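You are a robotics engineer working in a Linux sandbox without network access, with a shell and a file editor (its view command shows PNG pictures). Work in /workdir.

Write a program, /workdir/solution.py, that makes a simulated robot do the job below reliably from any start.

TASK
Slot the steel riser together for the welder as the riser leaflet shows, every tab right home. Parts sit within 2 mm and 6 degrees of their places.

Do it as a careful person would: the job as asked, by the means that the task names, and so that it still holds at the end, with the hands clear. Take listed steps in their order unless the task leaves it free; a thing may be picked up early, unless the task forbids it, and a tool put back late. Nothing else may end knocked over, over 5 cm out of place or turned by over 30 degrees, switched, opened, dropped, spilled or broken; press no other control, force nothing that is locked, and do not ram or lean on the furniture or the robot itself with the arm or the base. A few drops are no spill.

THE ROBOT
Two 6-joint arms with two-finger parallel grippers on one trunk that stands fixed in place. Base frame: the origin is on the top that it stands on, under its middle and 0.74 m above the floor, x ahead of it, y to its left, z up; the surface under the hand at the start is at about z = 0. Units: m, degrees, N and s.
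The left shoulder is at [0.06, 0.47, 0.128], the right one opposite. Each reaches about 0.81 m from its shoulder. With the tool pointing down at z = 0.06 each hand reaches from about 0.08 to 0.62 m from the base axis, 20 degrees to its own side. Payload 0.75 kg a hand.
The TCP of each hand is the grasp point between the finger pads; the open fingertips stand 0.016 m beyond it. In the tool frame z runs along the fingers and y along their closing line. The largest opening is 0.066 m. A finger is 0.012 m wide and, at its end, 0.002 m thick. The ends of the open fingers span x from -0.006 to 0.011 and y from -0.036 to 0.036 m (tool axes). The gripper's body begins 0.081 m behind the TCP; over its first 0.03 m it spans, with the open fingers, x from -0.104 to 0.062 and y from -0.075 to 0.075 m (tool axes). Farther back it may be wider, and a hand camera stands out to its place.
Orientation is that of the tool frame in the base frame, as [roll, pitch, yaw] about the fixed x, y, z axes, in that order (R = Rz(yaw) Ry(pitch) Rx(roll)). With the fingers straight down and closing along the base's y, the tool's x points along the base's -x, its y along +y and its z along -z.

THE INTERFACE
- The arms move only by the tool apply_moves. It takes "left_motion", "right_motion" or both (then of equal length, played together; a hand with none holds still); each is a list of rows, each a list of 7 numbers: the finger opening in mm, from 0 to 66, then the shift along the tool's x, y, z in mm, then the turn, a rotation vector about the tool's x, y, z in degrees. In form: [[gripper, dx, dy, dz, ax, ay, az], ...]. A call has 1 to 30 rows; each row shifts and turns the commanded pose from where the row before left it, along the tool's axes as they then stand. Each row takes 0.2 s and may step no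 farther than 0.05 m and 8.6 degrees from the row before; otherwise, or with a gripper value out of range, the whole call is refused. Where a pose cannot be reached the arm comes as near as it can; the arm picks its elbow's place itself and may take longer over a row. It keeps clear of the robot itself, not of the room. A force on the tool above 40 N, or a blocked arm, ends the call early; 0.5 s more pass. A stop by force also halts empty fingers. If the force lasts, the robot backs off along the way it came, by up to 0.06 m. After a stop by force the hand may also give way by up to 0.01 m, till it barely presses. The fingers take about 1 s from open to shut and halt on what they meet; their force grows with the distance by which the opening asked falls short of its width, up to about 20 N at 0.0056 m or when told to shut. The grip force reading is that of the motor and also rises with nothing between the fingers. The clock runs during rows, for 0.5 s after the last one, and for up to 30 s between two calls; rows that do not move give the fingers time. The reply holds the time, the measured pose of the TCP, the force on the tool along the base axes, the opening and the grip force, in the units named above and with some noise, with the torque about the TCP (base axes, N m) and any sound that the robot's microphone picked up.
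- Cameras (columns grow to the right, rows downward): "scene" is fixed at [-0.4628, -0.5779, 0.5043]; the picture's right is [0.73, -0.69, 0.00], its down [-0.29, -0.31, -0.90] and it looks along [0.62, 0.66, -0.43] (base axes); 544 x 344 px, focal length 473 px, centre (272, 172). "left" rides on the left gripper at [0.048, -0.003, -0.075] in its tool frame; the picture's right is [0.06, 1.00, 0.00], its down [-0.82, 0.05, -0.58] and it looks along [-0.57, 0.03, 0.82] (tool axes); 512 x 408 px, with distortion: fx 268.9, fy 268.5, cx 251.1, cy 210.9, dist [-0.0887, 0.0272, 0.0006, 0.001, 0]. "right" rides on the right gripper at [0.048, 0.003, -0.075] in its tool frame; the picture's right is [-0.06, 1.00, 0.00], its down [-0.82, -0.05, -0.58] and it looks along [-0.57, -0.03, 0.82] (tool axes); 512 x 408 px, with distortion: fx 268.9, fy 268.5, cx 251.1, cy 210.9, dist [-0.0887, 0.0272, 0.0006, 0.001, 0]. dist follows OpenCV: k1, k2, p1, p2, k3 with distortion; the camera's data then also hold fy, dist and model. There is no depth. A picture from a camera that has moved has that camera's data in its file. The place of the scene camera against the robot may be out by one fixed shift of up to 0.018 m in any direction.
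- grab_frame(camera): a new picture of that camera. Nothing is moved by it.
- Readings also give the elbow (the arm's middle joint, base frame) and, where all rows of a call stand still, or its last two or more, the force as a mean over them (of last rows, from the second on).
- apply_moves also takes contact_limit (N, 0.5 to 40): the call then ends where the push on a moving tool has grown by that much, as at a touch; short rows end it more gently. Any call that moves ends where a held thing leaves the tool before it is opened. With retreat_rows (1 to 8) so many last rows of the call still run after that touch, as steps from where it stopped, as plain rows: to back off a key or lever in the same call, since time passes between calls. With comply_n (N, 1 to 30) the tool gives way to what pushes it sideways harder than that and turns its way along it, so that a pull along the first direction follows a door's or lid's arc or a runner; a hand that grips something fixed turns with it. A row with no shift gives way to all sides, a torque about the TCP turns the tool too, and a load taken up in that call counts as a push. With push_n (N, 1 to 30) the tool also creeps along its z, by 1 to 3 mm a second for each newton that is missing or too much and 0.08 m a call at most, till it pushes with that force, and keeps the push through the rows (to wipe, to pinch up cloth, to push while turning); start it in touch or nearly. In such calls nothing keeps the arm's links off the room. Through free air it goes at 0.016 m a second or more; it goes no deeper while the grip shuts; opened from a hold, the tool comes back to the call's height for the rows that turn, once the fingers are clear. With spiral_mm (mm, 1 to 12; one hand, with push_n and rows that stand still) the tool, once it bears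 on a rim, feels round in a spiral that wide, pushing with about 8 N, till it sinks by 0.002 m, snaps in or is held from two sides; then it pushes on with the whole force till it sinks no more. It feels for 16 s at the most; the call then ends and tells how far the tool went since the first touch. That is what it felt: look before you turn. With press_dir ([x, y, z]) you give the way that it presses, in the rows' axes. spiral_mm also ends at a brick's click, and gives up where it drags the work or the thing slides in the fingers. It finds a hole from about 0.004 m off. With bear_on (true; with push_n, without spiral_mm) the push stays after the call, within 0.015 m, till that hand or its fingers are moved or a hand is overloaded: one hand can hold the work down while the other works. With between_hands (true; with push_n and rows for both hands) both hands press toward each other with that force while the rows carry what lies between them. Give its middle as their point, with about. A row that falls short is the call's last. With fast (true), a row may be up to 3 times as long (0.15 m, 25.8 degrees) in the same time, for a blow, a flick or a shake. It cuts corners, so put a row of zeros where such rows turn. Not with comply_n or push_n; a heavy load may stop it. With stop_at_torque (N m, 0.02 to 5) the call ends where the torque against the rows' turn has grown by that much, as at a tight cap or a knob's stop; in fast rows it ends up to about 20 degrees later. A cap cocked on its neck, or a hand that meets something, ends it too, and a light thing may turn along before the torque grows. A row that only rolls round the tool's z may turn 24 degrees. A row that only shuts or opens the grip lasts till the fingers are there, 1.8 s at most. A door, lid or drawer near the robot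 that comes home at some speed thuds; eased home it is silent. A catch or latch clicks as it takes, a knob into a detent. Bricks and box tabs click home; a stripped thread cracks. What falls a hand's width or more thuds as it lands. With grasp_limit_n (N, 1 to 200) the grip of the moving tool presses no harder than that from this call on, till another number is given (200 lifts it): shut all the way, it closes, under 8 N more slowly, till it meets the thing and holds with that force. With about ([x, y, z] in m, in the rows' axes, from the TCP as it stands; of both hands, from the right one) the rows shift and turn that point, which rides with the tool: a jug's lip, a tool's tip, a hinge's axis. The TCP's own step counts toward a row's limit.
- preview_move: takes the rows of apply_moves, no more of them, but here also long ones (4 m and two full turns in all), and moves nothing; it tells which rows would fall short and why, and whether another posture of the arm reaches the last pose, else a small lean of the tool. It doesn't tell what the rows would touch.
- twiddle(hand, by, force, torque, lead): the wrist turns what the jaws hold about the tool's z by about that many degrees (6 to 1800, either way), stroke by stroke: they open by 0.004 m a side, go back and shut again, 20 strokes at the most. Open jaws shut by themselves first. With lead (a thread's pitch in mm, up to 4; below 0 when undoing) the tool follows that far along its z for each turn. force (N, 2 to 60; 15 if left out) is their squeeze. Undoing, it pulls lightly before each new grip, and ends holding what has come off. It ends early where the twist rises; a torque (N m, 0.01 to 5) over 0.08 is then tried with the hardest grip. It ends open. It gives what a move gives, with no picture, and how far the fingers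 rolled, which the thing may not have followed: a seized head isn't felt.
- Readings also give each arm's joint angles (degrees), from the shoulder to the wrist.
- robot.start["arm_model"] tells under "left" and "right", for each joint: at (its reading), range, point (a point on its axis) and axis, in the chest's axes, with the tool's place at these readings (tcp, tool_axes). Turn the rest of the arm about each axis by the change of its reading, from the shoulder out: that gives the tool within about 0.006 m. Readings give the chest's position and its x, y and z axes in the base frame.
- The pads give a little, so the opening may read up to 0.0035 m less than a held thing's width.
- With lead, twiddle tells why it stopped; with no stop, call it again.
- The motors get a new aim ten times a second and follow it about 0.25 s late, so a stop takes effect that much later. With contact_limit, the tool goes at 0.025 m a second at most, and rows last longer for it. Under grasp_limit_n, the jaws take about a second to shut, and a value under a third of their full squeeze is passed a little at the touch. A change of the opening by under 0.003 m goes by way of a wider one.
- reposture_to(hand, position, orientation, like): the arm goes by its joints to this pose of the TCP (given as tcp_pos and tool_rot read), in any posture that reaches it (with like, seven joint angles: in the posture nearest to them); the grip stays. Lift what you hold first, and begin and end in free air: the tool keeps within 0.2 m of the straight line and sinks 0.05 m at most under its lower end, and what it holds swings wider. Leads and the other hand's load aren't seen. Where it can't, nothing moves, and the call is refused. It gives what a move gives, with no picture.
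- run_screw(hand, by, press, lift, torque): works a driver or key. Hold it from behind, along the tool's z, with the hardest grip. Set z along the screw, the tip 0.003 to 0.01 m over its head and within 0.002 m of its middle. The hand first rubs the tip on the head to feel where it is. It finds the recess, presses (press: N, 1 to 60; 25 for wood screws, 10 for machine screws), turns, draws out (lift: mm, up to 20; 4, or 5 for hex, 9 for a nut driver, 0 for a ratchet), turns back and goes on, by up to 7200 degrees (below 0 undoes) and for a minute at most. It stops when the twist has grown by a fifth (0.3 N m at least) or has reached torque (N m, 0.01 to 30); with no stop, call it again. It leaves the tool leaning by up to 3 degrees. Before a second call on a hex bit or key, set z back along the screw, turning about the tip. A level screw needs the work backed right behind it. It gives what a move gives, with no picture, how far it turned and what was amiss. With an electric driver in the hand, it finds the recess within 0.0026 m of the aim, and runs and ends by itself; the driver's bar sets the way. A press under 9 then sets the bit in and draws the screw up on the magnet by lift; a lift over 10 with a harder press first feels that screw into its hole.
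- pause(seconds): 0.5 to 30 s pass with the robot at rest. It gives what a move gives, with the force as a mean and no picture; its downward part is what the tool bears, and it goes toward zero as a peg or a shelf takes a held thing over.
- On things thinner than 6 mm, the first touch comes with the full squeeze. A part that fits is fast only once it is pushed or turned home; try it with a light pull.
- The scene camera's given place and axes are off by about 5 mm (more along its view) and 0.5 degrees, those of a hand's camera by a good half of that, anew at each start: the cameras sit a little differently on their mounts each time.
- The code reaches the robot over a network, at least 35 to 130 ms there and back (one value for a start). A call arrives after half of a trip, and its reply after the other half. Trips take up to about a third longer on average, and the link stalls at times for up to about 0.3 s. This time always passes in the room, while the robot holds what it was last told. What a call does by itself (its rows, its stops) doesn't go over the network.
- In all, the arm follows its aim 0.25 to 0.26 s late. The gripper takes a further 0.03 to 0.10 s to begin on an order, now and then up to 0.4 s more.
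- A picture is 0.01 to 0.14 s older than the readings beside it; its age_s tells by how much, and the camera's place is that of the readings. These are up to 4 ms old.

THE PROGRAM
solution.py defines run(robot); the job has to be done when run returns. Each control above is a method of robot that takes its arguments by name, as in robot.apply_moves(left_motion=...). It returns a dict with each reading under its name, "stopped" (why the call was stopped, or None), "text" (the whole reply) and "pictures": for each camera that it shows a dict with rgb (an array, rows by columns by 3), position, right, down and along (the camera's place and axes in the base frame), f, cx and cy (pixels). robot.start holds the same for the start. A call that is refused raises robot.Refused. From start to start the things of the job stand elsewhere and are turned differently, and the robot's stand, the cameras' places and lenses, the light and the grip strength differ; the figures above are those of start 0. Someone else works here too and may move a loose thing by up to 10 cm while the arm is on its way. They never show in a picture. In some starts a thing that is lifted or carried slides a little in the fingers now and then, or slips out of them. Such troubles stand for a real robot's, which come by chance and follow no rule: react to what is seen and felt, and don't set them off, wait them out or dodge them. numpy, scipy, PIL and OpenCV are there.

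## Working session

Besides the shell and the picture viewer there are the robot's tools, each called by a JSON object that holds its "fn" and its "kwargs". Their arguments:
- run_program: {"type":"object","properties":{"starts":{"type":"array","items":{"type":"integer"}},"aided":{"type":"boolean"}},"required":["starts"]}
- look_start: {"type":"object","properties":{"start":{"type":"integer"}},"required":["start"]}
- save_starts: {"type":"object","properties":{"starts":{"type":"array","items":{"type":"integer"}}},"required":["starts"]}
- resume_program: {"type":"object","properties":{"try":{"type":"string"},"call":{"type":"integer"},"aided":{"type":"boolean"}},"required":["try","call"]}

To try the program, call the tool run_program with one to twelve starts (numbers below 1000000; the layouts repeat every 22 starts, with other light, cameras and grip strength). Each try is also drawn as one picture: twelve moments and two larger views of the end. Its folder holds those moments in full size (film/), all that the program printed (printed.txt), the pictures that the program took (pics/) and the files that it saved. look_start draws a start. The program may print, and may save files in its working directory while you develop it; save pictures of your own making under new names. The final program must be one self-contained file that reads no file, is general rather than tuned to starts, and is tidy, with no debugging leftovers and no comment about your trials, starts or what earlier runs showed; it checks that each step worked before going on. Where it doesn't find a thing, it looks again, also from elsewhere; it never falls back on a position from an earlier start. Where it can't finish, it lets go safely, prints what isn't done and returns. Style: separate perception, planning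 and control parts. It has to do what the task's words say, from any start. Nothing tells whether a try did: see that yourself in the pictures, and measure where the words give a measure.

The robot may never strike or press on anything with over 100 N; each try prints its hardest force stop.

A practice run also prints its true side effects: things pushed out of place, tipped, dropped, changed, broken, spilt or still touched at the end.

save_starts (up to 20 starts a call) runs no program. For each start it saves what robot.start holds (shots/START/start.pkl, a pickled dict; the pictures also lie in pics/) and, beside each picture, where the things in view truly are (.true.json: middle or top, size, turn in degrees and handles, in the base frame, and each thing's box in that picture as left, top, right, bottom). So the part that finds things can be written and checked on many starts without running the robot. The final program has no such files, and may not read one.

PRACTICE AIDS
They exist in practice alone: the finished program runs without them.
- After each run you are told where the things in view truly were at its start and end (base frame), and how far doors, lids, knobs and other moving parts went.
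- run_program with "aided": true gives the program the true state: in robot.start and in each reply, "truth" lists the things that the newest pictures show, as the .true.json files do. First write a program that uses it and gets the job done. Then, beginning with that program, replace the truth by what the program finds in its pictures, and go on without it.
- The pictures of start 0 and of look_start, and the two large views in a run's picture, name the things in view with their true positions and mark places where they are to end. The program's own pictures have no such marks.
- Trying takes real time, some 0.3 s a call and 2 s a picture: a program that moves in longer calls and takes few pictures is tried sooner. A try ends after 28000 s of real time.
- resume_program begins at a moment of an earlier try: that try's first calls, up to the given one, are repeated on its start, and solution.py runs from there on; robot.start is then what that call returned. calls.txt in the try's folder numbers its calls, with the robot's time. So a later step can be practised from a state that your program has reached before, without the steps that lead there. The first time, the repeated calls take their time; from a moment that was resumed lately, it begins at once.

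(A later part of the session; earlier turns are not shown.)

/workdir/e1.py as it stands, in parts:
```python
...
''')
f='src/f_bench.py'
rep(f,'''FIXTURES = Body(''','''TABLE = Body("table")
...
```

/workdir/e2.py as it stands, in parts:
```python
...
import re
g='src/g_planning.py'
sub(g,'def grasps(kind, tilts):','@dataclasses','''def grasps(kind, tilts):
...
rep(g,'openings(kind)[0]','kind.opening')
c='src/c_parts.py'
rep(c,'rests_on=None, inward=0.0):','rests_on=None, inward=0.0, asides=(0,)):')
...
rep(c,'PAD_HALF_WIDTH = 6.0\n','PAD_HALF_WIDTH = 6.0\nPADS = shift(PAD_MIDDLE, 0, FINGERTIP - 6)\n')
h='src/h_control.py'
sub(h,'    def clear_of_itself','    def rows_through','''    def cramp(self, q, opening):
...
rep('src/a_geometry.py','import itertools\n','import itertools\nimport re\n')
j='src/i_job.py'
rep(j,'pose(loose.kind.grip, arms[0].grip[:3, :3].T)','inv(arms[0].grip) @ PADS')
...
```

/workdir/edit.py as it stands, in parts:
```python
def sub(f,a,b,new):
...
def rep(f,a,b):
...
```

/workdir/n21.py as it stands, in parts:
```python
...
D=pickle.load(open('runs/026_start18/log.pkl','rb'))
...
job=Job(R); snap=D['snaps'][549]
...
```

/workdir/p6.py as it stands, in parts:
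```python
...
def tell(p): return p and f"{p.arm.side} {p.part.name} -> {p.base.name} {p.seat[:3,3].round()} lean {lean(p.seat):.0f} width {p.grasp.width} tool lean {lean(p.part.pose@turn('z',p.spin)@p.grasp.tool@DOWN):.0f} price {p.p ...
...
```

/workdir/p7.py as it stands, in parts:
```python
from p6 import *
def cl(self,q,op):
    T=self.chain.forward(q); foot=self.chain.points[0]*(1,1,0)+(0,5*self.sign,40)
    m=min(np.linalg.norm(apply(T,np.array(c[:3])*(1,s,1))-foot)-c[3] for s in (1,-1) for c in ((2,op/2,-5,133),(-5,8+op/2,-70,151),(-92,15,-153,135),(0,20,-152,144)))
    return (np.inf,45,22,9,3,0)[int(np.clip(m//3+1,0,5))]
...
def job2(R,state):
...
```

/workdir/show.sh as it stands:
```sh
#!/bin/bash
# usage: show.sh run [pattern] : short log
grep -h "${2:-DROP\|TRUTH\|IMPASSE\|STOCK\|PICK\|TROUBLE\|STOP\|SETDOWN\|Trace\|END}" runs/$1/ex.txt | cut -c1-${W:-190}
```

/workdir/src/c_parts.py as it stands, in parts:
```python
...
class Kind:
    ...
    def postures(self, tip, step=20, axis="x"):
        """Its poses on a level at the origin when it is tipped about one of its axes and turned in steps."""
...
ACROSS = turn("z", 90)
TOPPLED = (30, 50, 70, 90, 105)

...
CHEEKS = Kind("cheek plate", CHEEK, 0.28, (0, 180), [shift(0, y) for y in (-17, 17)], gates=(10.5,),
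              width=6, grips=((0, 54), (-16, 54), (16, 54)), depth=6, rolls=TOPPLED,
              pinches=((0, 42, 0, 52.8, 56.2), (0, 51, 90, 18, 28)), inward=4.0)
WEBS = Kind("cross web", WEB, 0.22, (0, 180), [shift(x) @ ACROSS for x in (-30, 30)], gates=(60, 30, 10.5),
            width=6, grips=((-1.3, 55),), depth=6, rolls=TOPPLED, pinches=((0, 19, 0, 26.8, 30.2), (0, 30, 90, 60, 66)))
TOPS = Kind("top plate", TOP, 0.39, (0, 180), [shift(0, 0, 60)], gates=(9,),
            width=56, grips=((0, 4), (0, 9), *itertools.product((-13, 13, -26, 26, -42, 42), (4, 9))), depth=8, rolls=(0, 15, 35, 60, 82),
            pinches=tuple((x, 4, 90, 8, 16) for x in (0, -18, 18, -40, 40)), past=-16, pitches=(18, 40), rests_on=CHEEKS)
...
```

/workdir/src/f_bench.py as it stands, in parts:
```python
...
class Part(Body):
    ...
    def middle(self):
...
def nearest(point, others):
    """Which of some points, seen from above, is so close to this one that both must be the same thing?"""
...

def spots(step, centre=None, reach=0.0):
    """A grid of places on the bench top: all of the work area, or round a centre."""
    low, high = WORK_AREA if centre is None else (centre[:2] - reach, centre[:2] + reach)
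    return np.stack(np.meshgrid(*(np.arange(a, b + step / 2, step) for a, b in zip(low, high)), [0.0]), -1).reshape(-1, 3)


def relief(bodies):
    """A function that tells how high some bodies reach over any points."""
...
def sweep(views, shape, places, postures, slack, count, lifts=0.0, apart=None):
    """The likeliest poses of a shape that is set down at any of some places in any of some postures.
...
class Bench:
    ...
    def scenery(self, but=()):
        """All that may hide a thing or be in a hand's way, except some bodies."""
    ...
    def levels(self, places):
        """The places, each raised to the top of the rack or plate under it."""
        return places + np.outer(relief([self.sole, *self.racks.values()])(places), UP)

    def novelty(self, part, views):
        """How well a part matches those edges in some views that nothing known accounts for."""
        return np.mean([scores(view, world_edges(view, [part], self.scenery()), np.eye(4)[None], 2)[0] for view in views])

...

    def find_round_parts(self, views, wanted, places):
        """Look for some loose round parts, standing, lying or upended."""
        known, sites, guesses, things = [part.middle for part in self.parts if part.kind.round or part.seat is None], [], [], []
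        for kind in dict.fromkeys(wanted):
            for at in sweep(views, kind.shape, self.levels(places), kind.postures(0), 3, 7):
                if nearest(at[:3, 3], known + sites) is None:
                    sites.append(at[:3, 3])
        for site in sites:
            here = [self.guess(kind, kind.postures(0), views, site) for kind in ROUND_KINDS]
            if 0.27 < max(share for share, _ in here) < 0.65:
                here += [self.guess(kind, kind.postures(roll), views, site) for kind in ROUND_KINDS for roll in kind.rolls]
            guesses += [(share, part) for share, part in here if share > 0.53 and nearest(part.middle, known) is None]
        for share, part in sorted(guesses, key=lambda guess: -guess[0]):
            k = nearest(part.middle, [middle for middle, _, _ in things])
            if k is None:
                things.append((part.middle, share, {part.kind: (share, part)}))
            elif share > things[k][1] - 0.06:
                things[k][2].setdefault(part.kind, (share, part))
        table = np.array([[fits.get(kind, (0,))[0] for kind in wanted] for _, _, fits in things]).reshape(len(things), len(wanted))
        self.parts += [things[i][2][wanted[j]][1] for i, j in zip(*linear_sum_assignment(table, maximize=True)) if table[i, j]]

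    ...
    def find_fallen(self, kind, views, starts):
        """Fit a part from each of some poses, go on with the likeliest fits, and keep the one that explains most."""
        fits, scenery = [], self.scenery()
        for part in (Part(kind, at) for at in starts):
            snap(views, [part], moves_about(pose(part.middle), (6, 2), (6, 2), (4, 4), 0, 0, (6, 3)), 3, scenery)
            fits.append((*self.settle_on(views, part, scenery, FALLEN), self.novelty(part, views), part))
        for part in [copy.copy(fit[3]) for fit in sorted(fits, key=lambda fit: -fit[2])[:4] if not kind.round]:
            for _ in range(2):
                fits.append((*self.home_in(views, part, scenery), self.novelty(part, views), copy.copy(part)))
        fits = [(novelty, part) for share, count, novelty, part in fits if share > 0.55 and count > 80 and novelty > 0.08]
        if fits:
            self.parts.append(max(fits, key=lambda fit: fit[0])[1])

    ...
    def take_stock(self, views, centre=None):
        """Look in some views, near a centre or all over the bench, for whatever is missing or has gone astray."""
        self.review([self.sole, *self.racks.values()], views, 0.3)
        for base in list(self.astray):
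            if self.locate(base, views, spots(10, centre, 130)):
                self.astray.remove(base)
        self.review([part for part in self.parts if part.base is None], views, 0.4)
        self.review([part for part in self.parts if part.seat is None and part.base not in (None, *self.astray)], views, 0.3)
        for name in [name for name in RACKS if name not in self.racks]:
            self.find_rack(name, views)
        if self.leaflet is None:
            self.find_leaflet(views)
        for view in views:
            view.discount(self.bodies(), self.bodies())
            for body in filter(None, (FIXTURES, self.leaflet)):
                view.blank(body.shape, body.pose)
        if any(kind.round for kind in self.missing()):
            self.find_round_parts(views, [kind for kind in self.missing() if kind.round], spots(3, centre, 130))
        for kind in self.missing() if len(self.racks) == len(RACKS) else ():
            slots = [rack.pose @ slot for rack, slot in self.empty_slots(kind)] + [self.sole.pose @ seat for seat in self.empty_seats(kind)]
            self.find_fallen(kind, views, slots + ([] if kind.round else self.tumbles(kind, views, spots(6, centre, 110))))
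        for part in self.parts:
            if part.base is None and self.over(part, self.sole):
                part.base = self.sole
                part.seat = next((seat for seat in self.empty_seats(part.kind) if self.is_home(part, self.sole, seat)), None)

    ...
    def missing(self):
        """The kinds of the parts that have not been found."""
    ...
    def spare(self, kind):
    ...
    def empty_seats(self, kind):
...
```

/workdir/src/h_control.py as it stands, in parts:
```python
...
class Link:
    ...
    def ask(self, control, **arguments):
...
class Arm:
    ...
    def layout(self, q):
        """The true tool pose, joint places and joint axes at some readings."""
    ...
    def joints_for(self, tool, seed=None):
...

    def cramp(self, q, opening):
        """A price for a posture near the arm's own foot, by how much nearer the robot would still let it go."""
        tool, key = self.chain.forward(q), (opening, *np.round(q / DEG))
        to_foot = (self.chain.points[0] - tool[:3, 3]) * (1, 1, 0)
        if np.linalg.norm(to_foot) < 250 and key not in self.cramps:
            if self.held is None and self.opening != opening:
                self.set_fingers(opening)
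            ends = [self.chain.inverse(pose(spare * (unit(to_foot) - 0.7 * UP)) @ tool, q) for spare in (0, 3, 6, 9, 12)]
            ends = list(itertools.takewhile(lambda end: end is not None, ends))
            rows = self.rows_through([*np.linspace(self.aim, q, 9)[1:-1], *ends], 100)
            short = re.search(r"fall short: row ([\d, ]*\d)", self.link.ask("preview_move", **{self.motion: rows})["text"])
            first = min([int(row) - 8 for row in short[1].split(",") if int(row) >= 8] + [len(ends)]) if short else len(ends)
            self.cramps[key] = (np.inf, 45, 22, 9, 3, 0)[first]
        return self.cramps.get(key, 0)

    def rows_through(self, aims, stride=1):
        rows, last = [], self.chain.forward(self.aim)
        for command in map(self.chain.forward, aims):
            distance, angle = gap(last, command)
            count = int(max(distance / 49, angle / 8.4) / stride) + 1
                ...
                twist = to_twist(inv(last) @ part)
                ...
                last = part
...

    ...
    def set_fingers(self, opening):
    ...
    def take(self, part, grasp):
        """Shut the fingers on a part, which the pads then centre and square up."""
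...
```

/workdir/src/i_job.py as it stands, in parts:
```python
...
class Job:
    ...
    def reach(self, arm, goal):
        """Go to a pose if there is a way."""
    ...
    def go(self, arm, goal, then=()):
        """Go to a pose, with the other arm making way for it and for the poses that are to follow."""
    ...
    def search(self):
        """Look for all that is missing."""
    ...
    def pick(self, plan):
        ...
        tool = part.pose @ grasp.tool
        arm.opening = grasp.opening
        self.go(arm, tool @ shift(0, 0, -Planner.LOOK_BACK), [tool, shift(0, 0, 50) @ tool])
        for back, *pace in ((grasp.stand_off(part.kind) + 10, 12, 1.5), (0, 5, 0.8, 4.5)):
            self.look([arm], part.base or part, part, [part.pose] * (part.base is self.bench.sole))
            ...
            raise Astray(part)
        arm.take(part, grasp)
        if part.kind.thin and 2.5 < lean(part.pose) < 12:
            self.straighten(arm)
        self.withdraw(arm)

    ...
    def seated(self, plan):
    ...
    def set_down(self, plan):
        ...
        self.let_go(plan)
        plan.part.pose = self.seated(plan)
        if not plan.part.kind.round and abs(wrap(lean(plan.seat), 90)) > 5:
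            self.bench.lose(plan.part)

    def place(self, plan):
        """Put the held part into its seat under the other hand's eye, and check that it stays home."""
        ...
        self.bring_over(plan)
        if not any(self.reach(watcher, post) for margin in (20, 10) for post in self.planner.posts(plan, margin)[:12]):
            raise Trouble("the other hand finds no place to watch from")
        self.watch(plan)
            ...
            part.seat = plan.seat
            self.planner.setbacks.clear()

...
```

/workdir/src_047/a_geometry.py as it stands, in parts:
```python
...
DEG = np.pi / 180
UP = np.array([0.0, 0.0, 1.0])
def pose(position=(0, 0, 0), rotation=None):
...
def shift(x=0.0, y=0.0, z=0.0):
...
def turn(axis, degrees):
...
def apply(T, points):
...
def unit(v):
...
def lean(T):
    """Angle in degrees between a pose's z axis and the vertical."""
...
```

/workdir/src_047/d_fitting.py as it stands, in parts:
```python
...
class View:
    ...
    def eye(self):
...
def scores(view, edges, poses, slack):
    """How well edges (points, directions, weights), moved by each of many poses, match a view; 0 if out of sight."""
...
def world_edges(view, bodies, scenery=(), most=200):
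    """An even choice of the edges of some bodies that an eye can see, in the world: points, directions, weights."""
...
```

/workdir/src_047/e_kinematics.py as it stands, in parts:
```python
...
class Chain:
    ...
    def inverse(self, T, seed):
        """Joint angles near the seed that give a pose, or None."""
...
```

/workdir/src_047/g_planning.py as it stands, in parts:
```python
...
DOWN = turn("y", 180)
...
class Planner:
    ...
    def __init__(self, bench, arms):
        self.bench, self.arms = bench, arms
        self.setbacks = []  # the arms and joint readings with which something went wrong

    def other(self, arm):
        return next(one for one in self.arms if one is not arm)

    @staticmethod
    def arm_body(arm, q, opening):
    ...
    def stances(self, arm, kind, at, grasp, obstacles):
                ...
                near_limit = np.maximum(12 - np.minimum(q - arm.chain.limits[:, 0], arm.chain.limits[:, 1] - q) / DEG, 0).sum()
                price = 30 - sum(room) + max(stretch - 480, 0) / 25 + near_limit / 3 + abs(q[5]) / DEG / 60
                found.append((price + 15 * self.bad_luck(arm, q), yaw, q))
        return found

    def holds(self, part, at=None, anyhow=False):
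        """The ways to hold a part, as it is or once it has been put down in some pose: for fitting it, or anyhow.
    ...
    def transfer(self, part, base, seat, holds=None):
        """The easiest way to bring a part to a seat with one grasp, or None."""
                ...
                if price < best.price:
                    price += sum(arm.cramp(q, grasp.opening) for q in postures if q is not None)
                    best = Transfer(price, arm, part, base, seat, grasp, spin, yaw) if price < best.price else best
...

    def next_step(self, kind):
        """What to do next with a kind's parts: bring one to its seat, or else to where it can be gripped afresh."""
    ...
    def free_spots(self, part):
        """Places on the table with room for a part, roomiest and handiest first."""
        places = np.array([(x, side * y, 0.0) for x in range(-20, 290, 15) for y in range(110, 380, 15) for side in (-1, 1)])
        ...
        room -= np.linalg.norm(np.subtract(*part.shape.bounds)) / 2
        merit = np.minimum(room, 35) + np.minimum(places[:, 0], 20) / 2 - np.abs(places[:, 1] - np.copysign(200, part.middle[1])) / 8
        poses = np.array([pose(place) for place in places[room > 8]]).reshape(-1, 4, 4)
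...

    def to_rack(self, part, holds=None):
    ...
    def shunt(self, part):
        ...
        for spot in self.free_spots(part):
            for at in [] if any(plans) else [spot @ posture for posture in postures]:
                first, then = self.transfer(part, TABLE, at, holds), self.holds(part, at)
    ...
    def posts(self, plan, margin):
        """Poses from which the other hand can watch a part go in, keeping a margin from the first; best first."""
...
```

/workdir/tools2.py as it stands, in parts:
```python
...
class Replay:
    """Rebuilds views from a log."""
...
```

```bash
cd /workdir && for s in 164 166 169 171 172 173 174; do echo "== $s"; W=150 ./show.sh 049_start$s "DROP\|TRUTH\|TROUBLE\|SETDOWN\|STOCK [1-9]" | grep -v "left the fingers" | uniq | head -30; done
```

```text
== 164
DROP [360s #287] cheek plate 9 17 [128.2 171.2 139.4]
TRUTH [('cheek plate', [41.0, 135.0, 11.0], 86, -153.0)]
STOCK 1 [379s #299] 4 views [138.5 118.  169.6] found [(' plate', [33.0, 158.0, 9.0], 86, False)] missing [] cpu 31
SETDOWN [535s #398] [  5.3 155.4   3. ] 90.0
TROUBLE [596s #437] the other hand finds no place to watch from
TROUBLE [608s #448] the other hand finds no place to watch from
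TROUBLE [618s #458] the other hand finds no place to watch from
TROUBLE [625s #464] the other hand finds no place to watch from
SETDOWN [631s #475] [265.  364.9  10.6] 0.27426590627770897
DROP [912s #728] top plate 11 13 [133.3  45.6 100.4]
TRUTH [('slotted top plate', [130.0, 50.0, 76.0], 0, -90.0)]
STOCK 2 [968s #755] 8 views [139.4  49.9 119.9] found [(' plate', [135.0, 47.0, 72.0], 0, True)] missing [] cpu 67
== 166
DROP [280s #232] gusset 5 32 [ 126.  -158.6  118.2]
TRUTH [('tabbed gusset', [120.0, -131.0, 11.0], 78, 52.0)]
STOCK 1 [305s #248] 4 views [ 125.8 -145.3  141.3] found [('gusset', [100.0, -122.0, 8.0], 77, False)] missing [] cpu 34
DROP [414s #324] cheek plate 0 20 [124.  240.7  51.2]
TRUTH [('cheek plate', [127.0, 240.0, 45.0], 4, 9.0)]
STOCK 2 [435s #336] 4 views [125.  239.7 125. ] found [(' plate', [125.0, 241.0, 16.0], 5, False)] missing [] cpu 32
DROP [746s #632] top plate 3 13 [ 189.6 -211.1  101.6]
TRUTH [('slotted top plate', [198.0, -206.0, 21.0], 0, -90.0)]
STOCK 3 [769s #648] 4 views [ 188.1 -152.   116.4] found [(' plate', [192.0, -208.0, 18.0], 0, False)] missing [] cpu 34
DROP [818s #667] top plate 9 12 [142.8 -27.7 110.4]
TRUTH [('slotted top plate', [148.0, -23.0, 83.0], 7, -90.0)]
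STOCK 4 [861s #692] 8 views [127.1   1.7 114.4] found [(' plate', [143.0, -25.0, 79.0], 7, False)] missing [] cpu 59
== 169
TROUBLE [378s #289] the left arm was stopped: stopped in row 1 (left hand): the held thing left the tool; the commanded pose is now the measured one
TRUTH [('cheek plate', [113.0, 50.0, 41.0], 0, -90.0)]
STOCK 1 [424s #312] 8 views [118.6  46.8  61.7] found [(' plate', [119.0, 47.0, 12.0], 0, True)] missing [] cpu 61
DROP [549s #392] cross web 10 17 [184.2 205.2 147.7]
TRUTH [('cross web', [147.0, 211.0, 36.0], 30, -12.0)]
STOCK 2 [576s #408] 4 views [175.3 149.5 164.4] found [('ss web', [156.0, 221.0, 13.0], 30, False)] missing [] cpu 32
TROUBLE [616s #419] the cross web is not where it was
TRUTH [('cross web', [176.0, 183.0, 40.0], 6, -8.0)]
STOCK 3 [639s #433] 4 views [180.8 184.6  40.5] found [('ss web', [181.0, 183.0, 14.0], 5, False)] missing [] cpu 34
TROUBLE [762s #522] the cross web is not where it was
TRUTH [('cross web', [144.0, 188.0, 20.0], 90, -13.0)]
STOCK 4 [785s #536] 4 views [159.6 207.   35.7] found [('ss web', [155.0, 209.0, 18.0], 90, False)] missing [] cpu 32
SETDOWN [950s #675] [ 49.4 234.3   3. ] 90.0
TROUBLE [1088s #798] the left arm was stopped: stopped in row 1 (left hand): the held thing left the tool; the commanded pose is now the measured one
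TRUTH [('cross web', [180.0, 186.0, 40.0], 0, -8.0)]
STOCK 5 [1110s #812] 4 views [183.6 180.3  70.6] found [('ss web', [187.0, 184.0, 14.0], 1, False)] missing [] cpu 31
DROP [1233s #901] top plate 5 13 [ 199.6 -101.2  107.4]
TRUTH [('slotted top plate', [195.0, -94.0, 19.0], 3, -90.0)]
STOCK 6 [1270s #924] 7 views [187.7 -44.1 123.8] found [(' plate', [201.0, -96.0, 16.0], 4, False)] missing [] cpu 60
DROP [1322s #943] top plate 6 10 [168.8  -3.7 106.5]
TRUTH [('slotted top plate', [212.0, -14.0, 13.0], 9, -128.0), ('brass pilot', [234.0, -54.0, 9.0], 90, -2.0)]
STOCK 7 [1366s #967] 7 views [136.5  49.1 113.3] found [(' plate', [218.0, -17.0, 9.0], 11, False)] missing ['brass pilot'] cpu 71
TRUTH [('brass pilot', [234.0, -54.0, 9.0], 90, -2.0)]
STOCK 8 [1417s #981] 6 views [136.5  49.1 113.3] found [] missing ['brass pilot'] cpu 23
TRUTH [('brass pilot', [234.0, -54.0, 9.0], 90, -2.0)]
STOCK 9 [1477s #999] 8 views [228.9 -14.6  20.3] found [] missing ['brass pilot'] cpu 23
TRUTH [('brass pilot', [234.0, -54.0, 9.0], 90, -2.0)]
STOCK 10 [1520s #1011] 5 views [228.9 -14.6  20.3] found [] missing ['brass pilot'] cpu 10
TRUTH [('brass pilot', [234.0, -54.0, 9.0], 90, -2.0)]
STOCK 11 [1565s #1033] 10 views None found [(' pilot', [241.0, -49.0, 9.0], 91, False)] missing [] cpu 27
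== 171
DROP [515s #478] cross web 7 10 [136.5 105.2 108.3]
TRUTH [('cross web', [204.0, 175.0, 16.0], 112, -107.0)]
STOCK 1 [562s #502] 7 views [131.4  77.6 133.6] found [('ss web', [184.0, 180.0, 25.0], 113, False)] missing [] cpu 46
SETDOWN [621s #523] [  4.4 204.3   3. ] 90.0
DROP [821s #724] top plate 10 12 [128.5  46.8 102.8]
TRUTH [('slotted top plate', [130.0, 49.0, 76.0], 0, -90.0)]
STOCK 2 [864s #748] 7 views [133.6  51.5 120.3] found [(' plate', [130.0, 47.0, 72.0], 2, True)] missing [] cpu 55
== 172
DROP [404s #363] cheek plate 14 17 [140.5  51.2 110.3]
TRUTH [('cheek plate', [139.0, 50.0, 52.0], 0, -91.0)]
STOCK 1 [440s #383] 7 views [147.9  48.2 123.7] found [(' plate', [141.0, 49.0, 23.0], 0, False)] missing [] cpu 52
DROP [487s #401] cheek plate 0 1 [140.4  53.7  76.9]
TRUTH [('cheek plate', [138.0, 51.0, 52.0], 0, -91.0)]
STOCK 2 [527s #425] 7 views [144.7  45.6 113.2] found [(' plate', [140.0, 50.0, 23.0], 0, False)] missing [] cpu 48
DROP [772s #661] top plate 0 13 [ 199.4 -161.1   50.4]
TRUTH [('slotted top plate', [198.0, -161.0, 21.0], 0, -90.0)]
STOCK 3 [795s #677] 4 views [ 201.5 -160.7  109.8] found [(' plate', [200.0, -162.0, 16.0], 0, False)] missing [] cpu 37
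TROUBLE [845s #695] the right arm was stopped: stopped in row 8 (right hand): the held thing left the tool; the commanded pose is now the measured one
TRUTH [('slotted top plate', [189.0, -94.0, 19.0], 3, -91.0)]
STOCK 4 [878s #714] 6 views [192.1 -81.1 113.4] found [(' plate', [191.0, -95.0, 14.0], 3, False)] missing [] cpu 57
== 173
TROUBLE [106s #76] the short bush is not where it was
TRUTH [('short bush', [168.0, -330.0, 11.0], 0, -166.0)]
STOCK 1 [126s #90] 4 views [  96.4 -323.    13.1] found [('t bush', [166.0, -334.0, 12.0], 1, False)] missing [] cpu 10
DROP [594s #541] cross web 5 12 [134.5 164.8 116.2]
TRUTH [('cross web', [138.0, 165.0, 35.0], 0, -19.0)]
STOCK 2 [614s #553] 4 views [136.  100.7 145.8] found [('ss web', [140.0, 162.0, 10.0], 0, False)] missing [] cpu 27
DROP [732s #646] top plate 5 13 [ 191.6 -103.9  108.9]
TRUTH [('slotted top plate', [193.0, -115.0, 17.0], 12, -71.0)]
STOCK 3 [766s #669] 7 views [179.1 -45.8 123. ] found [(' plate', [192.0, -120.0, 13.0], 12, False)] missing [] cpu 63
DROP [871s #738] tall boss 8 20 [ 263.1 -232.4  137.7]
TRUTH [('tall boss', [247.0, -250.0, 15.0], 90, 143.0)]
STOCK 4 [895s #754] 4 views [ 263.6 -167.3  154.5] found [('l boss', [250.0, -250.0, 16.0], 91, False)] missing [] cpu 26
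== 174
DROP [268s #226] gusset 0 32 [ 128.3 -115.7   48.4]
TRUTH [('tabbed gusset', [103.0, -130.0, 20.0], 89, -64.0)]
STOCK 1 [297s #246] 4 views [ 128.7 -116.6  115.9] found [('gusset', [115.0, -124.0, 21.0], 90, False)] missing [] cpu 32
DROP [742s #647] top plate 11 13 [120.7  48.5 100.5]
TRUTH [('slotted top plate', [125.0, 50.0, 85.0], 0, -89.0)]
STOCK 2 [784s #671] 7 views [129.8  53.4 120. ] found [(' plate', [120.0, 49.0, 81.0], 0, False)] missing [] cpu 57
```

```bash
cd /workdir && cat > r16.py <<'E'
from q9 import *
np.set_printoptions(legacy='1.25',suppress=True,precision=1)
R=Replay('runs/049_start163'); job=job2(R,R.D['stocks'][3]['after']); pl=job.planner; part=job.bench.spare(CHEEKS)[0]
t=time.process_time(); p=pl.next_step(CHEEKS); print(tell(p),time.process_time()-t)
print([s[:2,3] for s in pl.free_spots(part)])
k=[c for c in sorted(R.D['snaps']) if c>=641][0]; job=job2(R,R.D['snaps'][k]['state']); pl=job.planner; part=job.bench.spare(CHEEKS)[0]; print(k,part.pose)
H=pl.holds(part,anyhow=True)
print('rack',tell(pl.to_rack(part,H)),'sole',tell(pl.transfer(part,job.bench.sole,job.bench.empty_seats(CHEEKS)[0])))
for arm,g,picks in H:
    if picks(): print(arm.side,g.width,round(lean(part.pose@g.tool@DOWN)),[(round(p),y,(q/DEG).round()) for p,y,q in picks()])
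R=Replay('runs/049_start167'); k=[c for c in sorted(R.D['snaps']) if c>=606][0]; job=job2(R,R.D['snaps'][k]['state']); pl=job.planner; p=pl.next_step(WEBS); print(tell(p))
tool=p.part.pose@turn('z',p.spin)@p.grasp.tool
for b in (0,-30,-65): print((p.arm.joints_for(tool@shift(0,0,b))/DEG).round())
print([(c,(R.D['snaps'][c]['arms'][0]['q']/DEG).round()) for c in sorted(R.D['snaps']) if 606<=c<=616]); print(p.arm.chain.limits/DEG)
E
python r16.py; grep -h "would meet the robot" runs/0[34]*/ex.txt | wc -l; grep -l "would meet the robot" runs/04[3-9]*/ex.txt; grep -n "640 \|641 \|639 \|638 \|637 " runs/049_start163/calls.txt | cut -c1-150 | head; sed -n '618,642p' runs/049_start163/calls.txt | cut -c1-80
```

```text
left cheek plate -> table [257. 309.   3.] lean 90 width 52.8 tool lean 0 price 27 39.709804409
[array([-20., 185.]), array([280., 365.]), array([280., 290.]), array([-20., 260.]), array([ 235., -365.])]
641 [[ -0.6   0.    0.8 257.4]
 [ -0.8  -0.   -0.6 308.6]
 [  0.   -1.    0.    3. ]
 [  0.    0.    0.    1. ]]
rack None sole None
left 52.8 0 [(7, 0, array([ 40.,   4., 130.,  -3.,  48.,   1.]))]
left 52.8 0 [(3, 0, array([ 40.,   4., 130.,  -3.,  48.,   1.]))]
left 52.8 180 [(7, 180, array([ 40.,   4., 130.,  -3.,  48.,   1.]))]
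left 52.8 180 [(3, 180, array([ 40.,   4., 130.,  -3.,  48.,   1.]))]
left 52.8 35 [(7, 0, array([ 39.,  -9., 156., -10.,  -1.,   8.]))]
left 52.8 35 [(3, 0, array([ 39.,  -9., 156., -13.,  -0.,  11.]))]
left 52.8 145 [(7, 180, array([ 39.,  -9., 156., -10.,  -1.,   8.]))]
left 52.8 145 [(3, 180, array([ 39.,  -9., 156., -13.,  -0.,  11.]))]
left 18 180 [(9, 180, array([ 40.,   5., 129.,  -3.,  48., -89.]))]
left 18 180 [(4, 180, array([ 40.,   5., 129.,  -3.,  48., -89.]))]
left 18 0 [(9, 0, array([ 39.,   5., 129.,  -3.,  48.,  90.]))]
left 18 0 [(4, 0, array([ 39.,   5., 129.,  -3.,  48.,  90.]))]
left 18 140 [(10, 180, array([  16.,   16.,  125.,   38.,   66., -139.]))]
left 18 140 [(5, 180, array([  16.,   15.,  125.,   38.,   67., -138.]))]
left 18 40 [(10, 0, array([ 63.,  15., 125., -44.,  66., 140.]))]
left 18 40 [(5, 0, array([ 63.,  15., 125., -44.,  66., 140.]))]
left 18 130 [(15, 180, array([  12.,   21.,  122.,   43.,   74., -145.]))]
left 18 130 [(11, 180, array([  12.,   21.,  122.,   42.,   74., -145.]))]
left 18 145 [(7, 180, array([ 61.,  14., 126., -40.,  63., -43.]))]
left 18 145 [(6, 180, array([ 61.,  14., 125., -40.,  63., -44.]))]
left 18 0 [(9, 0, array([ 40.,   5., 129.,  -3.,  48., -89.]))]
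left 18 0 [(4, 0, array([ 40.,   5., 129.,  -3.,  48., -89.]))]
left 18 180 [(9, 180, array([ 39.,   5., 129.,  -3.,  48.,  90.]))]
left 18 180 [(4, 180, array([ 39.,   5., 129.,  -3.,  48.,  90.]))]
left 18 40 [(7, 0, array([ 64.,  16., 125., -43.,  66., -39.]))]
left 18 40 [(6, 0, array([ 64.,  16., 125., -43.,  66., -39.]))]
left 18 35 [(10, 0, array([  19.,   13.,  126.,   35.,   63., -134.]))]
left 18 35 [(5, 0, array([  19.,   13.,  126.,   35.,   63., -134.]))]
left 18 145 [(10, 180, array([ 60.,  13., 126., -41.,  63., 136.]))]
left 18 145 [(5, 180, array([ 60.,  13., 126., -40.,  63., 136.]))]
left cross web -> table [296. 294.   3.] lean 90 width 26.8 tool lean 0 price 51
[ 42.   5. 129.   1.  45.  13.]
[ 42.   1. 127.   1.  51.  13.]
[ 42.  -3. 124.   1.  58.  13.]
[(606, array([ 42.,  -2., 125.,   0.,  54.,  13.])), (610, array([ 57., -29., 160., -54.,  20., -96.])), (615, array([  65.,  -43.,  160.,  -38.,   35., -110.])), (616, array([  61.,  -34.,  160.,  -47.,   26., -107.]))]
[[-175.  175.]
 [-104.   70.]
 [   2.  178.]
 [-175.  175.]
 [-105.  126.]
 [-175.  175.]]
30
runs/048_start161/ex.txt
runs/049_start167/ex.txt
637:637 821.0 s apply_moves
638:638 821.2 s preview_move
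639:639 834.0 s preview_move
640:640 834.4 s preview_move
641:641 834.5 s preview_move
618 780.9 s apply_moves
619 786.4 s apply_moves
620 787.2 s apply_moves
621 788.0 s apply_moves
622 788.8 s apply_moves
623 789.6 s apply_moves
624 790.4 s apply_moves
625 791.1 s apply_moves
626 792.0 s apply_moves
627 792.7 s apply_moves
628 793.5 s apply_moves
629 794.3 s apply_moves
630 795.1 s apply_moves
631 795.9 s apply_moves
632 796.9 s apply_moves
633 797.6 s apply_moves
634 798.4 s apply_moves
635 799.2 s apply_moves
636 800.2 s apply_moves
637 821.0 s apply_moves
638 821.2 s preview_move
639 834.0 s preview_move
640 834.4 s preview_move
641 834.5 s preview_move
642 847.0 s apply_moves
```

```bash
cd /workdir && python - <<'E'
from edit import *
f='src/c_parts.py'
rep(f,'TOPPLED = (30, 50, 70, 90, 105)','TOPPLED = (8, 30, 50, 70, 90, 114)')
rep(f,'grips=((-1.3, 55),), depth=6, rolls=TOPPLED, pinches=((0, 19, 0, 26.8, 30.2), (0, 30, 90, 60, 66)))','grips=((-1.3, 55), (-13, 55), (13, 55), (-24, 55), (24, 55)), depth=6, rolls=TOPPLED,\n            pinches=((0, 19, 0, 26.8, 30.2), (0, 30, 90, 60, 66)))')
f='src/f_bench.py'
rep(f,'''        """The places, each raised to the top of the rack or plate under it."""
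        return places + np.outer(relief([self.sole, *self.racks.values()])(places), UP)''','''        """The places, each raised to the top of the rack or level plate under it."""
        tops = [part for part in self.parts if part.kind is TOPS and lean(part.pose) < 5]
        return places + np.outer(relief([self.sole, *self.racks.values(), *tops])(places), UP)''')
rep(f,'''        return np.mean([scores(view, world_edges(view, [part], self.scenery()), np.eye(4)[None], 2)[0] for view in views])''',
'''        return sum(scores(view, world_edges(view, [part], self.scenery()), np.eye(4)[None], 2)[0] for view in views) / max(len(views), 1)''')
rep(f,'''def spots(step''','''def credible(part, share):
    """Do the views bear a find out? More is asked at the ends of the bench, where other people's things stand."""
    return share > (0.68 if abs(part.middle[1]) > 410 else 0.53 if part.kind.round else 0.55)


def spots(step''')
rep(f,'if share > 0.53 and nearest(part.middle, known) is None]','if credible(part, share) and nearest(part.middle, known) is None]')
rep(f,'if share > 0.55 and count > 80 and novelty > 0.08]','if credible(part, share) and count > 80 and novelty > 0.08]')
f='src/h_control.py'
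sub(f,'    def cramp(self','    def rows_through','''    def cramp(self, q, opening, back):
        """A price for a posture near the arm's own foot, by how much nearer the robot would still let it go.

        The hand must also be able to draw back from it by some mm.
        """
        (tool, points, _), key = self.chain.layout(q), (opening, *np.round(q / DEG))
        to_foot = min(((points[0] - point) * (1, 1, 0) for point in (tool[:3, 3], points[4])), key=np.linalg.norm)
        if np.linalg.norm(to_foot) < 250 and key not in self.cramps:
            if self.held is None and self.opening != opening:
                self.set_fingers(opening)
            ends = [tool @ shift(0, 0, -back)] + [pose(spare * (unit(to_foot) - 0.7 * UP)) @ tool for spare in (0, 3, 6, 9, 12)]
            ends = list(itertools.takewhile(lambda end: end is not None, (self.chain.inverse(end, q) for end in ends)))
            rows = self.rows_through([*np.linspace(self.aim, q, 9)[1:-1], *ends], 100)
            short = re.search(r"fall short: row ([\\d, ]*\\d)", self.link.ask("preview_move", **{self.motion: rows})["text"])
            first = min([int(row) - 8 for row in short[1].split(",") if int(row) >= 8] + [len(ends)]) if short else len(ends)
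            self.cramps[key] = (np.inf, np.inf, 45, 22, 9, 3, 0)[first]
        return self.cramps.get(key, 0)

''')
f='src/g_planning.py'
rep(f,'price += sum(arm.cramp(q, grasp.opening) for q in postures if q is not None)','price += sum(arm.cramp(q, grasp.opening, self.LOOK_BACK) for q in postures if q is not None)')
rep(f,'''                price = 30 - sum(room) + max(stretch - 480, 0) / 25 + near_limit / 3 + abs(q[5]) / DEG / 60
''','''                folded = max(q[2] / DEG - 145, 0) + max(15 - abs(q[4]) / DEG, 0)
                price = 30 - sum(room) + max(stretch - 480, 0) / 25 + near_limit / 3 + folded + abs(q[5]) / DEG / 60
''')
rep(f,'''        self.setbacks = []  # the arms and joint readings with which something went wrong
''','''        self.setbacks = []  # the arms and joint readings with which something went wrong
        self.used = []  # the places on the table where a part has been put down

    def forget(self):
        self.setbacks, self.used = [], []
''')
rep(f,'''        """Places on the table with room for a part, roomiest and handiest first."""''','''        """Places on the table with room for a part, roomiest and handiest first. It is picked up only for a fresh place."""''')
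rep(f,'''        merit = np.minimum(room, 35)''','''        for place in () if any(arm.held is part for arm in self.arms) else self.used:
            room = np.minimum(room, np.linalg.norm(places - place, axis=1) - 40)
        merit = np.minimum(room, 35)''')
rep(f,'''            for at in [] if any(plans) else [spot @ posture for posture in postures]:''','''            if plans[0] or any(plan and plan.price < 75 for plan in plans):
                break
            for at in [spot @ posture for posture in postures]:''')
f='src/i_job.py'
rep(f,'self.planner.setbacks.clear()','self.planner.forget()')
rep(f,'''        plan.part.pose = self.seated(plan)
''','''        plan.part.pose = self.seated(plan)
        self.planner.used.append(plan.part.middle)
''')
rep(f,'''        if not any(self.reach(watcher, post) for margin in (20, 10) for post in self.planner.posts(plan, margin)[:12]):
''','''        posted = any(self.reach(watcher, post) for margin in (20, 10) for post in self.planner.posts(plan, margin)[:12])
        if not posted and plan.base is self.bench.sole:
''')
rep(f,'''        arm.opening = grasp.opening
        self.go(arm, tool @''','''        arm.opening = grasp.opening
        self.planner.setbacks.append((arm, arm.joints_for(tool)))  # till the part is in hand
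        self.go(arm, tool @''')
rep(f,'''        arm.take(part, grasp)
''','''        arm.take(part, grasp)
        self.planner.setbacks.pop()
''')
E
sed -i 's/def cl(self,q,op):/def cl(self,q,op,back=0):/' p7.py
grep -n "STOCK\|PICK" runs/049_start170/ex.txt | sed -n '4,14p' | cut -c1-150; grep "STOCK [1-6] " runs/049_start165/ex.txt runs/049_start168/ex.txt | cut -c1-170
(timeout 400 python r14.py 049_start170,2 049_start165,1 049_start168,7 049_start171,1 > o1.txt &  timeout 400 python r14.py 049_start168,5 049_start169,8 049_start169,9 > o2.txt; timeout 200 python r10.py 049_start165 049_start163,3 049_start167,4 049_start164,1 >> o2.txt; wait); cat o1.txt o2.txt
```

```text
10:PICK [114s #65] short bush right [250.5 -50.7  10.4] seat sole plate [-74.   0.   0.] lean 0 width 26 price 9
28:PICK [185s #117] short bush right [-16.8 -79.7  10.3] seat sole plate [74.  0.  0.] lean 21 width 26 price 18
46:PICK [251s #170] gusset right [ 130.2 -161.1   16.4] seat sole plate [  0. -36.   0.] lean 0 width 6 price 5
58:STOCK 2 [314s #215] 8 views [158.8   3.2 149.9] found [] missing ['gusset'] cpu 80
60:STOCK 3 [369s #229] 6 views [158.8   3.2 149.9] found [] missing ['gusset'] cpu 66
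62:STOCK 4 [432s #251] 10 views None found [('gusset', [372.0, -433.0, 14.0], 83, False)] missing [] cpu 229
63:PICK [432s #251] gusset right [ 129.7 -115.4   16.7] seat sole plate [ 0. 36.  0.] lean 1 width 6 price 7
81:PICK [519s #306] gusset right [ 371.7 -433.1   13.9] seat sole plate [  0. -36.   0.] lean 36 width 30 price 42
88:PICK [546s #325] gusset right [ 377.9 -433.3   13.7] seat bush rack [-62.   2.  16.] lean 36 width 30 price 41
94:STOCK 5 [581s #345] 4 views [ 362.6 -424.7   15.9] found [] missing ['gusset'] cpu 38
96:STOCK 6 [625s #354] 4 views [ 362.6 -424.7   15.9] found [] missing ['gusset'] cpu 34
runs/049_start165/ex.txt:STOCK 1 [466s #418] 4 views [179.3 287.1  80. ] found [(' plate', [178.0, 288.0, 17.0], 1, False)] missing [] cpu 32
runs/049_start165/ex.txt:STOCK 2 [619s #518] 7 views [129.2  79.3 133.7] found [] missing ['cross web'] cpu 45
runs/049_start165/ex.txt:STOCK 3 [667s #530] 5 views [129.2  79.3 133.7] found [] missing ['cross web'] cpu 30
runs/049_start165/ex.txt:STOCK 4 [729s #552] 10 views None found [] missing ['cross web'] cpu 197
runs/049_start165/ex.txt:STOCK 5 [781s #574] 10 views None found [] missing ['cross web'] cpu 190
runs/049_start165/ex.txt:STOCK 6 [911s #666] 6 views [250.  70.   0.] found [('ss web', [142.0, 108.0, 23.0], 0, False)] missing [] cpu 35
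runs/049_start168/ex.txt:STOCK 1 [552s #487] 4 views [191.1 213.5 168.2] found [('ss web', [196.0, 186.0, 17.0], 0, False)] missing [] cpu 32
runs/049_start168/ex.txt:STOCK 2 [698s #599] 4 views [ 198.3 -156.7  110.4] found [(' plate', [198.0, -161.0, 17.0], 1, False)] missing [] cpu 36
runs/049_start168/ex.txt:STOCK 3 [790s #642] 8 views [145.   31.3 117.8] found [(' plate', [194.0, -18.0, 12.0], 12, False)] missing [] cpu 64
runs/049_start168/ex.txt:STOCK 4 [939s #767] 4 views [ 246.1 -212.8  128.6] found [('l boss', [302.0, -288.0, 20.0], 180, False)] missing [] cpu 22
runs/049_start168/ex.txt:STOCK 5 [1150s #902] 8 views [131.1  50.  141.7] found [] missing ['brass pilot'] cpu 39
runs/049_start168/ex.txt:STOCK 6 [1202s #916] 6 views [131.1  50.  141.7] found [] missing ['brass pilot'] cpu 22
049_start170,2 8 [] missing ['gusset'] 81
049_start165,1 4 [('cheek plate', [179.0, 287.0, 46.0], 1, 'T', ([180.0, 286.0, 45.0], 0))] missing [] 29
049_start168,7 10 [] missing ['brass pilot'] 36
049_start171,1 7 [('cross web', [206.0, 173.0, 16.0], 113, 'T', ([204.0, 175.0, 16.0], 112))] missing [] 45
049_start168,5 8 [] missing ['brass pilot'] 29
049_start169,8 6 [] missing ['brass pilot'] 22
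049_start169,9 8 [] missing ['brass pilot'] 22
049_start165 cross web [142. 108.  49.] 0 | left cross web -> plate rack [23.  0. 16.] lean 0 width 6 tool lean 0 price 14 (16, array([-13.,   0.,  55.])) 3 s
049_start163 cheek plate [-20. 261.   3.] 90 | left cheek plate -> table [257. 309.   3.] lean 90 width 52.8 tool lean 0 price 27 (56.2, array([-0., -4., 42.])) 42 s
049_start167 cross web [159. 240.  16.] 95 | left cross web -> table [226. 339.   3.] lean 90 width 26.8 tool lean 16 price 75 (30.2, array([-0., -4., 19.])) 25 s
049_start164 cheek plate [ 89. 336.  46.] 1 | left cheek plate -> sole plate [ 0. 17.  0.] lean 0 width 6 tool lean 21 price 27 (16, array([17.,  0., 56.])) 4 s
```

```bash
cd /workdir && python p3.py 049_start170,2,203,-56,10 049_start168,5,143,4,89 049_start169,9,241,-56,9
```

```text
(no output)
```

View /workdir/v/a.png

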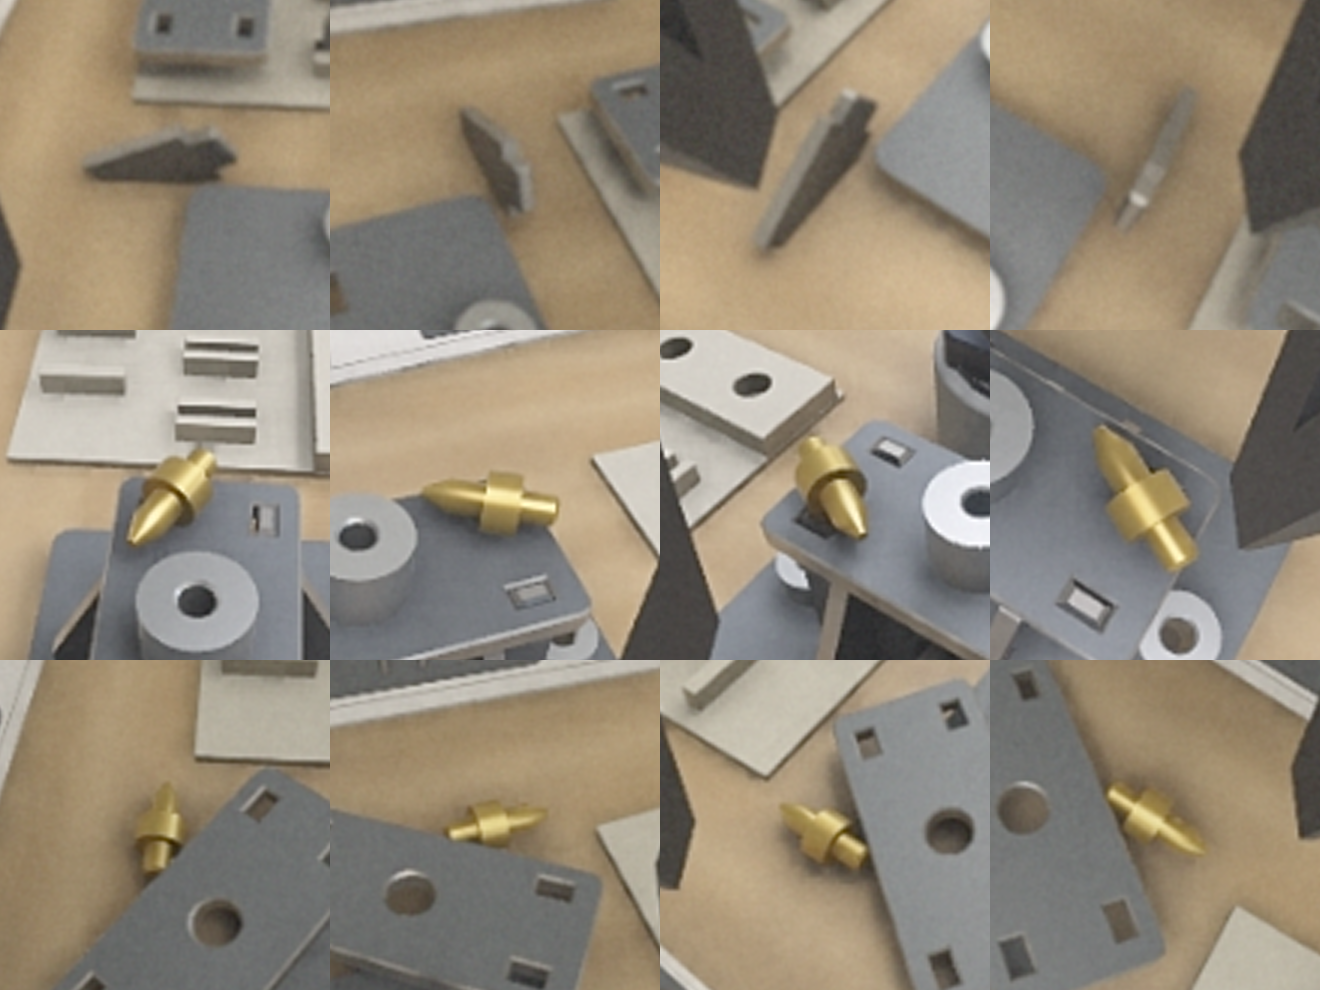

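```bash
cd /workdir && python - <<'E'
from edit import *
f='src/f_bench.py'
rep(f,'''    def find_round_parts(self, views, wanted, places):
        """Look for some loose round parts, standing, lying or upended."""
''','''    def find_round_parts(self, views, wanted, places, tip):
        """Look for some loose round parts, standing, lying or upended, wherever their outline fits when they are tipped so far."""
''')
rep(f,'''            for at in sweep(views, kind.shape, self.levels(places), kind.postures(0), 3, 7):
                if nearest(at[:3, 3], known + sites) is None:
                    sites.append(at[:3, 3])
''','''            for at in sweep(views, kind.shape, self.levels(places), kind.postures(tip, 24), 3, 7):
                if nearest(apply(at, kind.middle), known + sites) is None:
                    sites.append(apply(at, kind.middle))
''')
rep(f,'''            if 0.27 < max(share for share, _ in here) < 0.65:''','''            if (0 if tip else 0.27) < max(share for share, _ in here) < 0.65:''')
rep(f,'''        if any(kind.round for kind in self.missing()):
            self.find_round_parts(views, [kind for kind in self.missing() if kind.round], spots(3, centre, 130))
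''','''        for tip, step in ((0, 3), (90, 4)):
            if any(kind.round for kind in self.missing()):
                self.find_round_parts(views, [kind for kind in self.missing() if kind.round], spots(step, centre, 130), tip)
''')
E
(timeout 400 python r14.py 049_start168,5 049_start169,8 049_start169,9 049_start168,7 > o1.txt &  timeout 400 python r14.py 049_start169,7 049_start168,8 049_start165,2 049_start165,3 > o2.txt; wait); cat o1.txt o2.txt
```

```text
049_start168,5 8 [('brass pilot', [141.0, 5.0, 89.0], 90, 'T', ([141.0, 7.0, 89.0], 90))] missing [] 76
049_start169,8 6 [('brass pilot', [242.0, -55.0, 9.0], 90, 'T', ([234.0, -54.0, 9.0], 90))] missing [] 39
049_start169,9 8 [] missing ['brass pilot'] 67
049_start168,7 10 [('brass pilot', [141.0, 5.0, 89.0], 89, 'T', ([141.0, 7.0, 89.0], 90))] missing [] 69
049_start169,7 7 [('top plate', [218.0, -17.0, 13.0], 11, 'T', ([212.0, -14.0, 13.0], 9))] missing ['brass pilot'] 92
049_start168,8 4 [] missing ['brass pilot'] 53
049_start165,2 7 [('cross web', [142.0, 108.0, 48.0], 0, 'T', ([143.0, 107.0, 47.0], 0))] missing [] 47
049_start165,3 5 [('cross web', [142.0, 108.0, 49.0], 0, 'T', ([143.0, 107.0, 47.0], 0))] missing [] 35
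```

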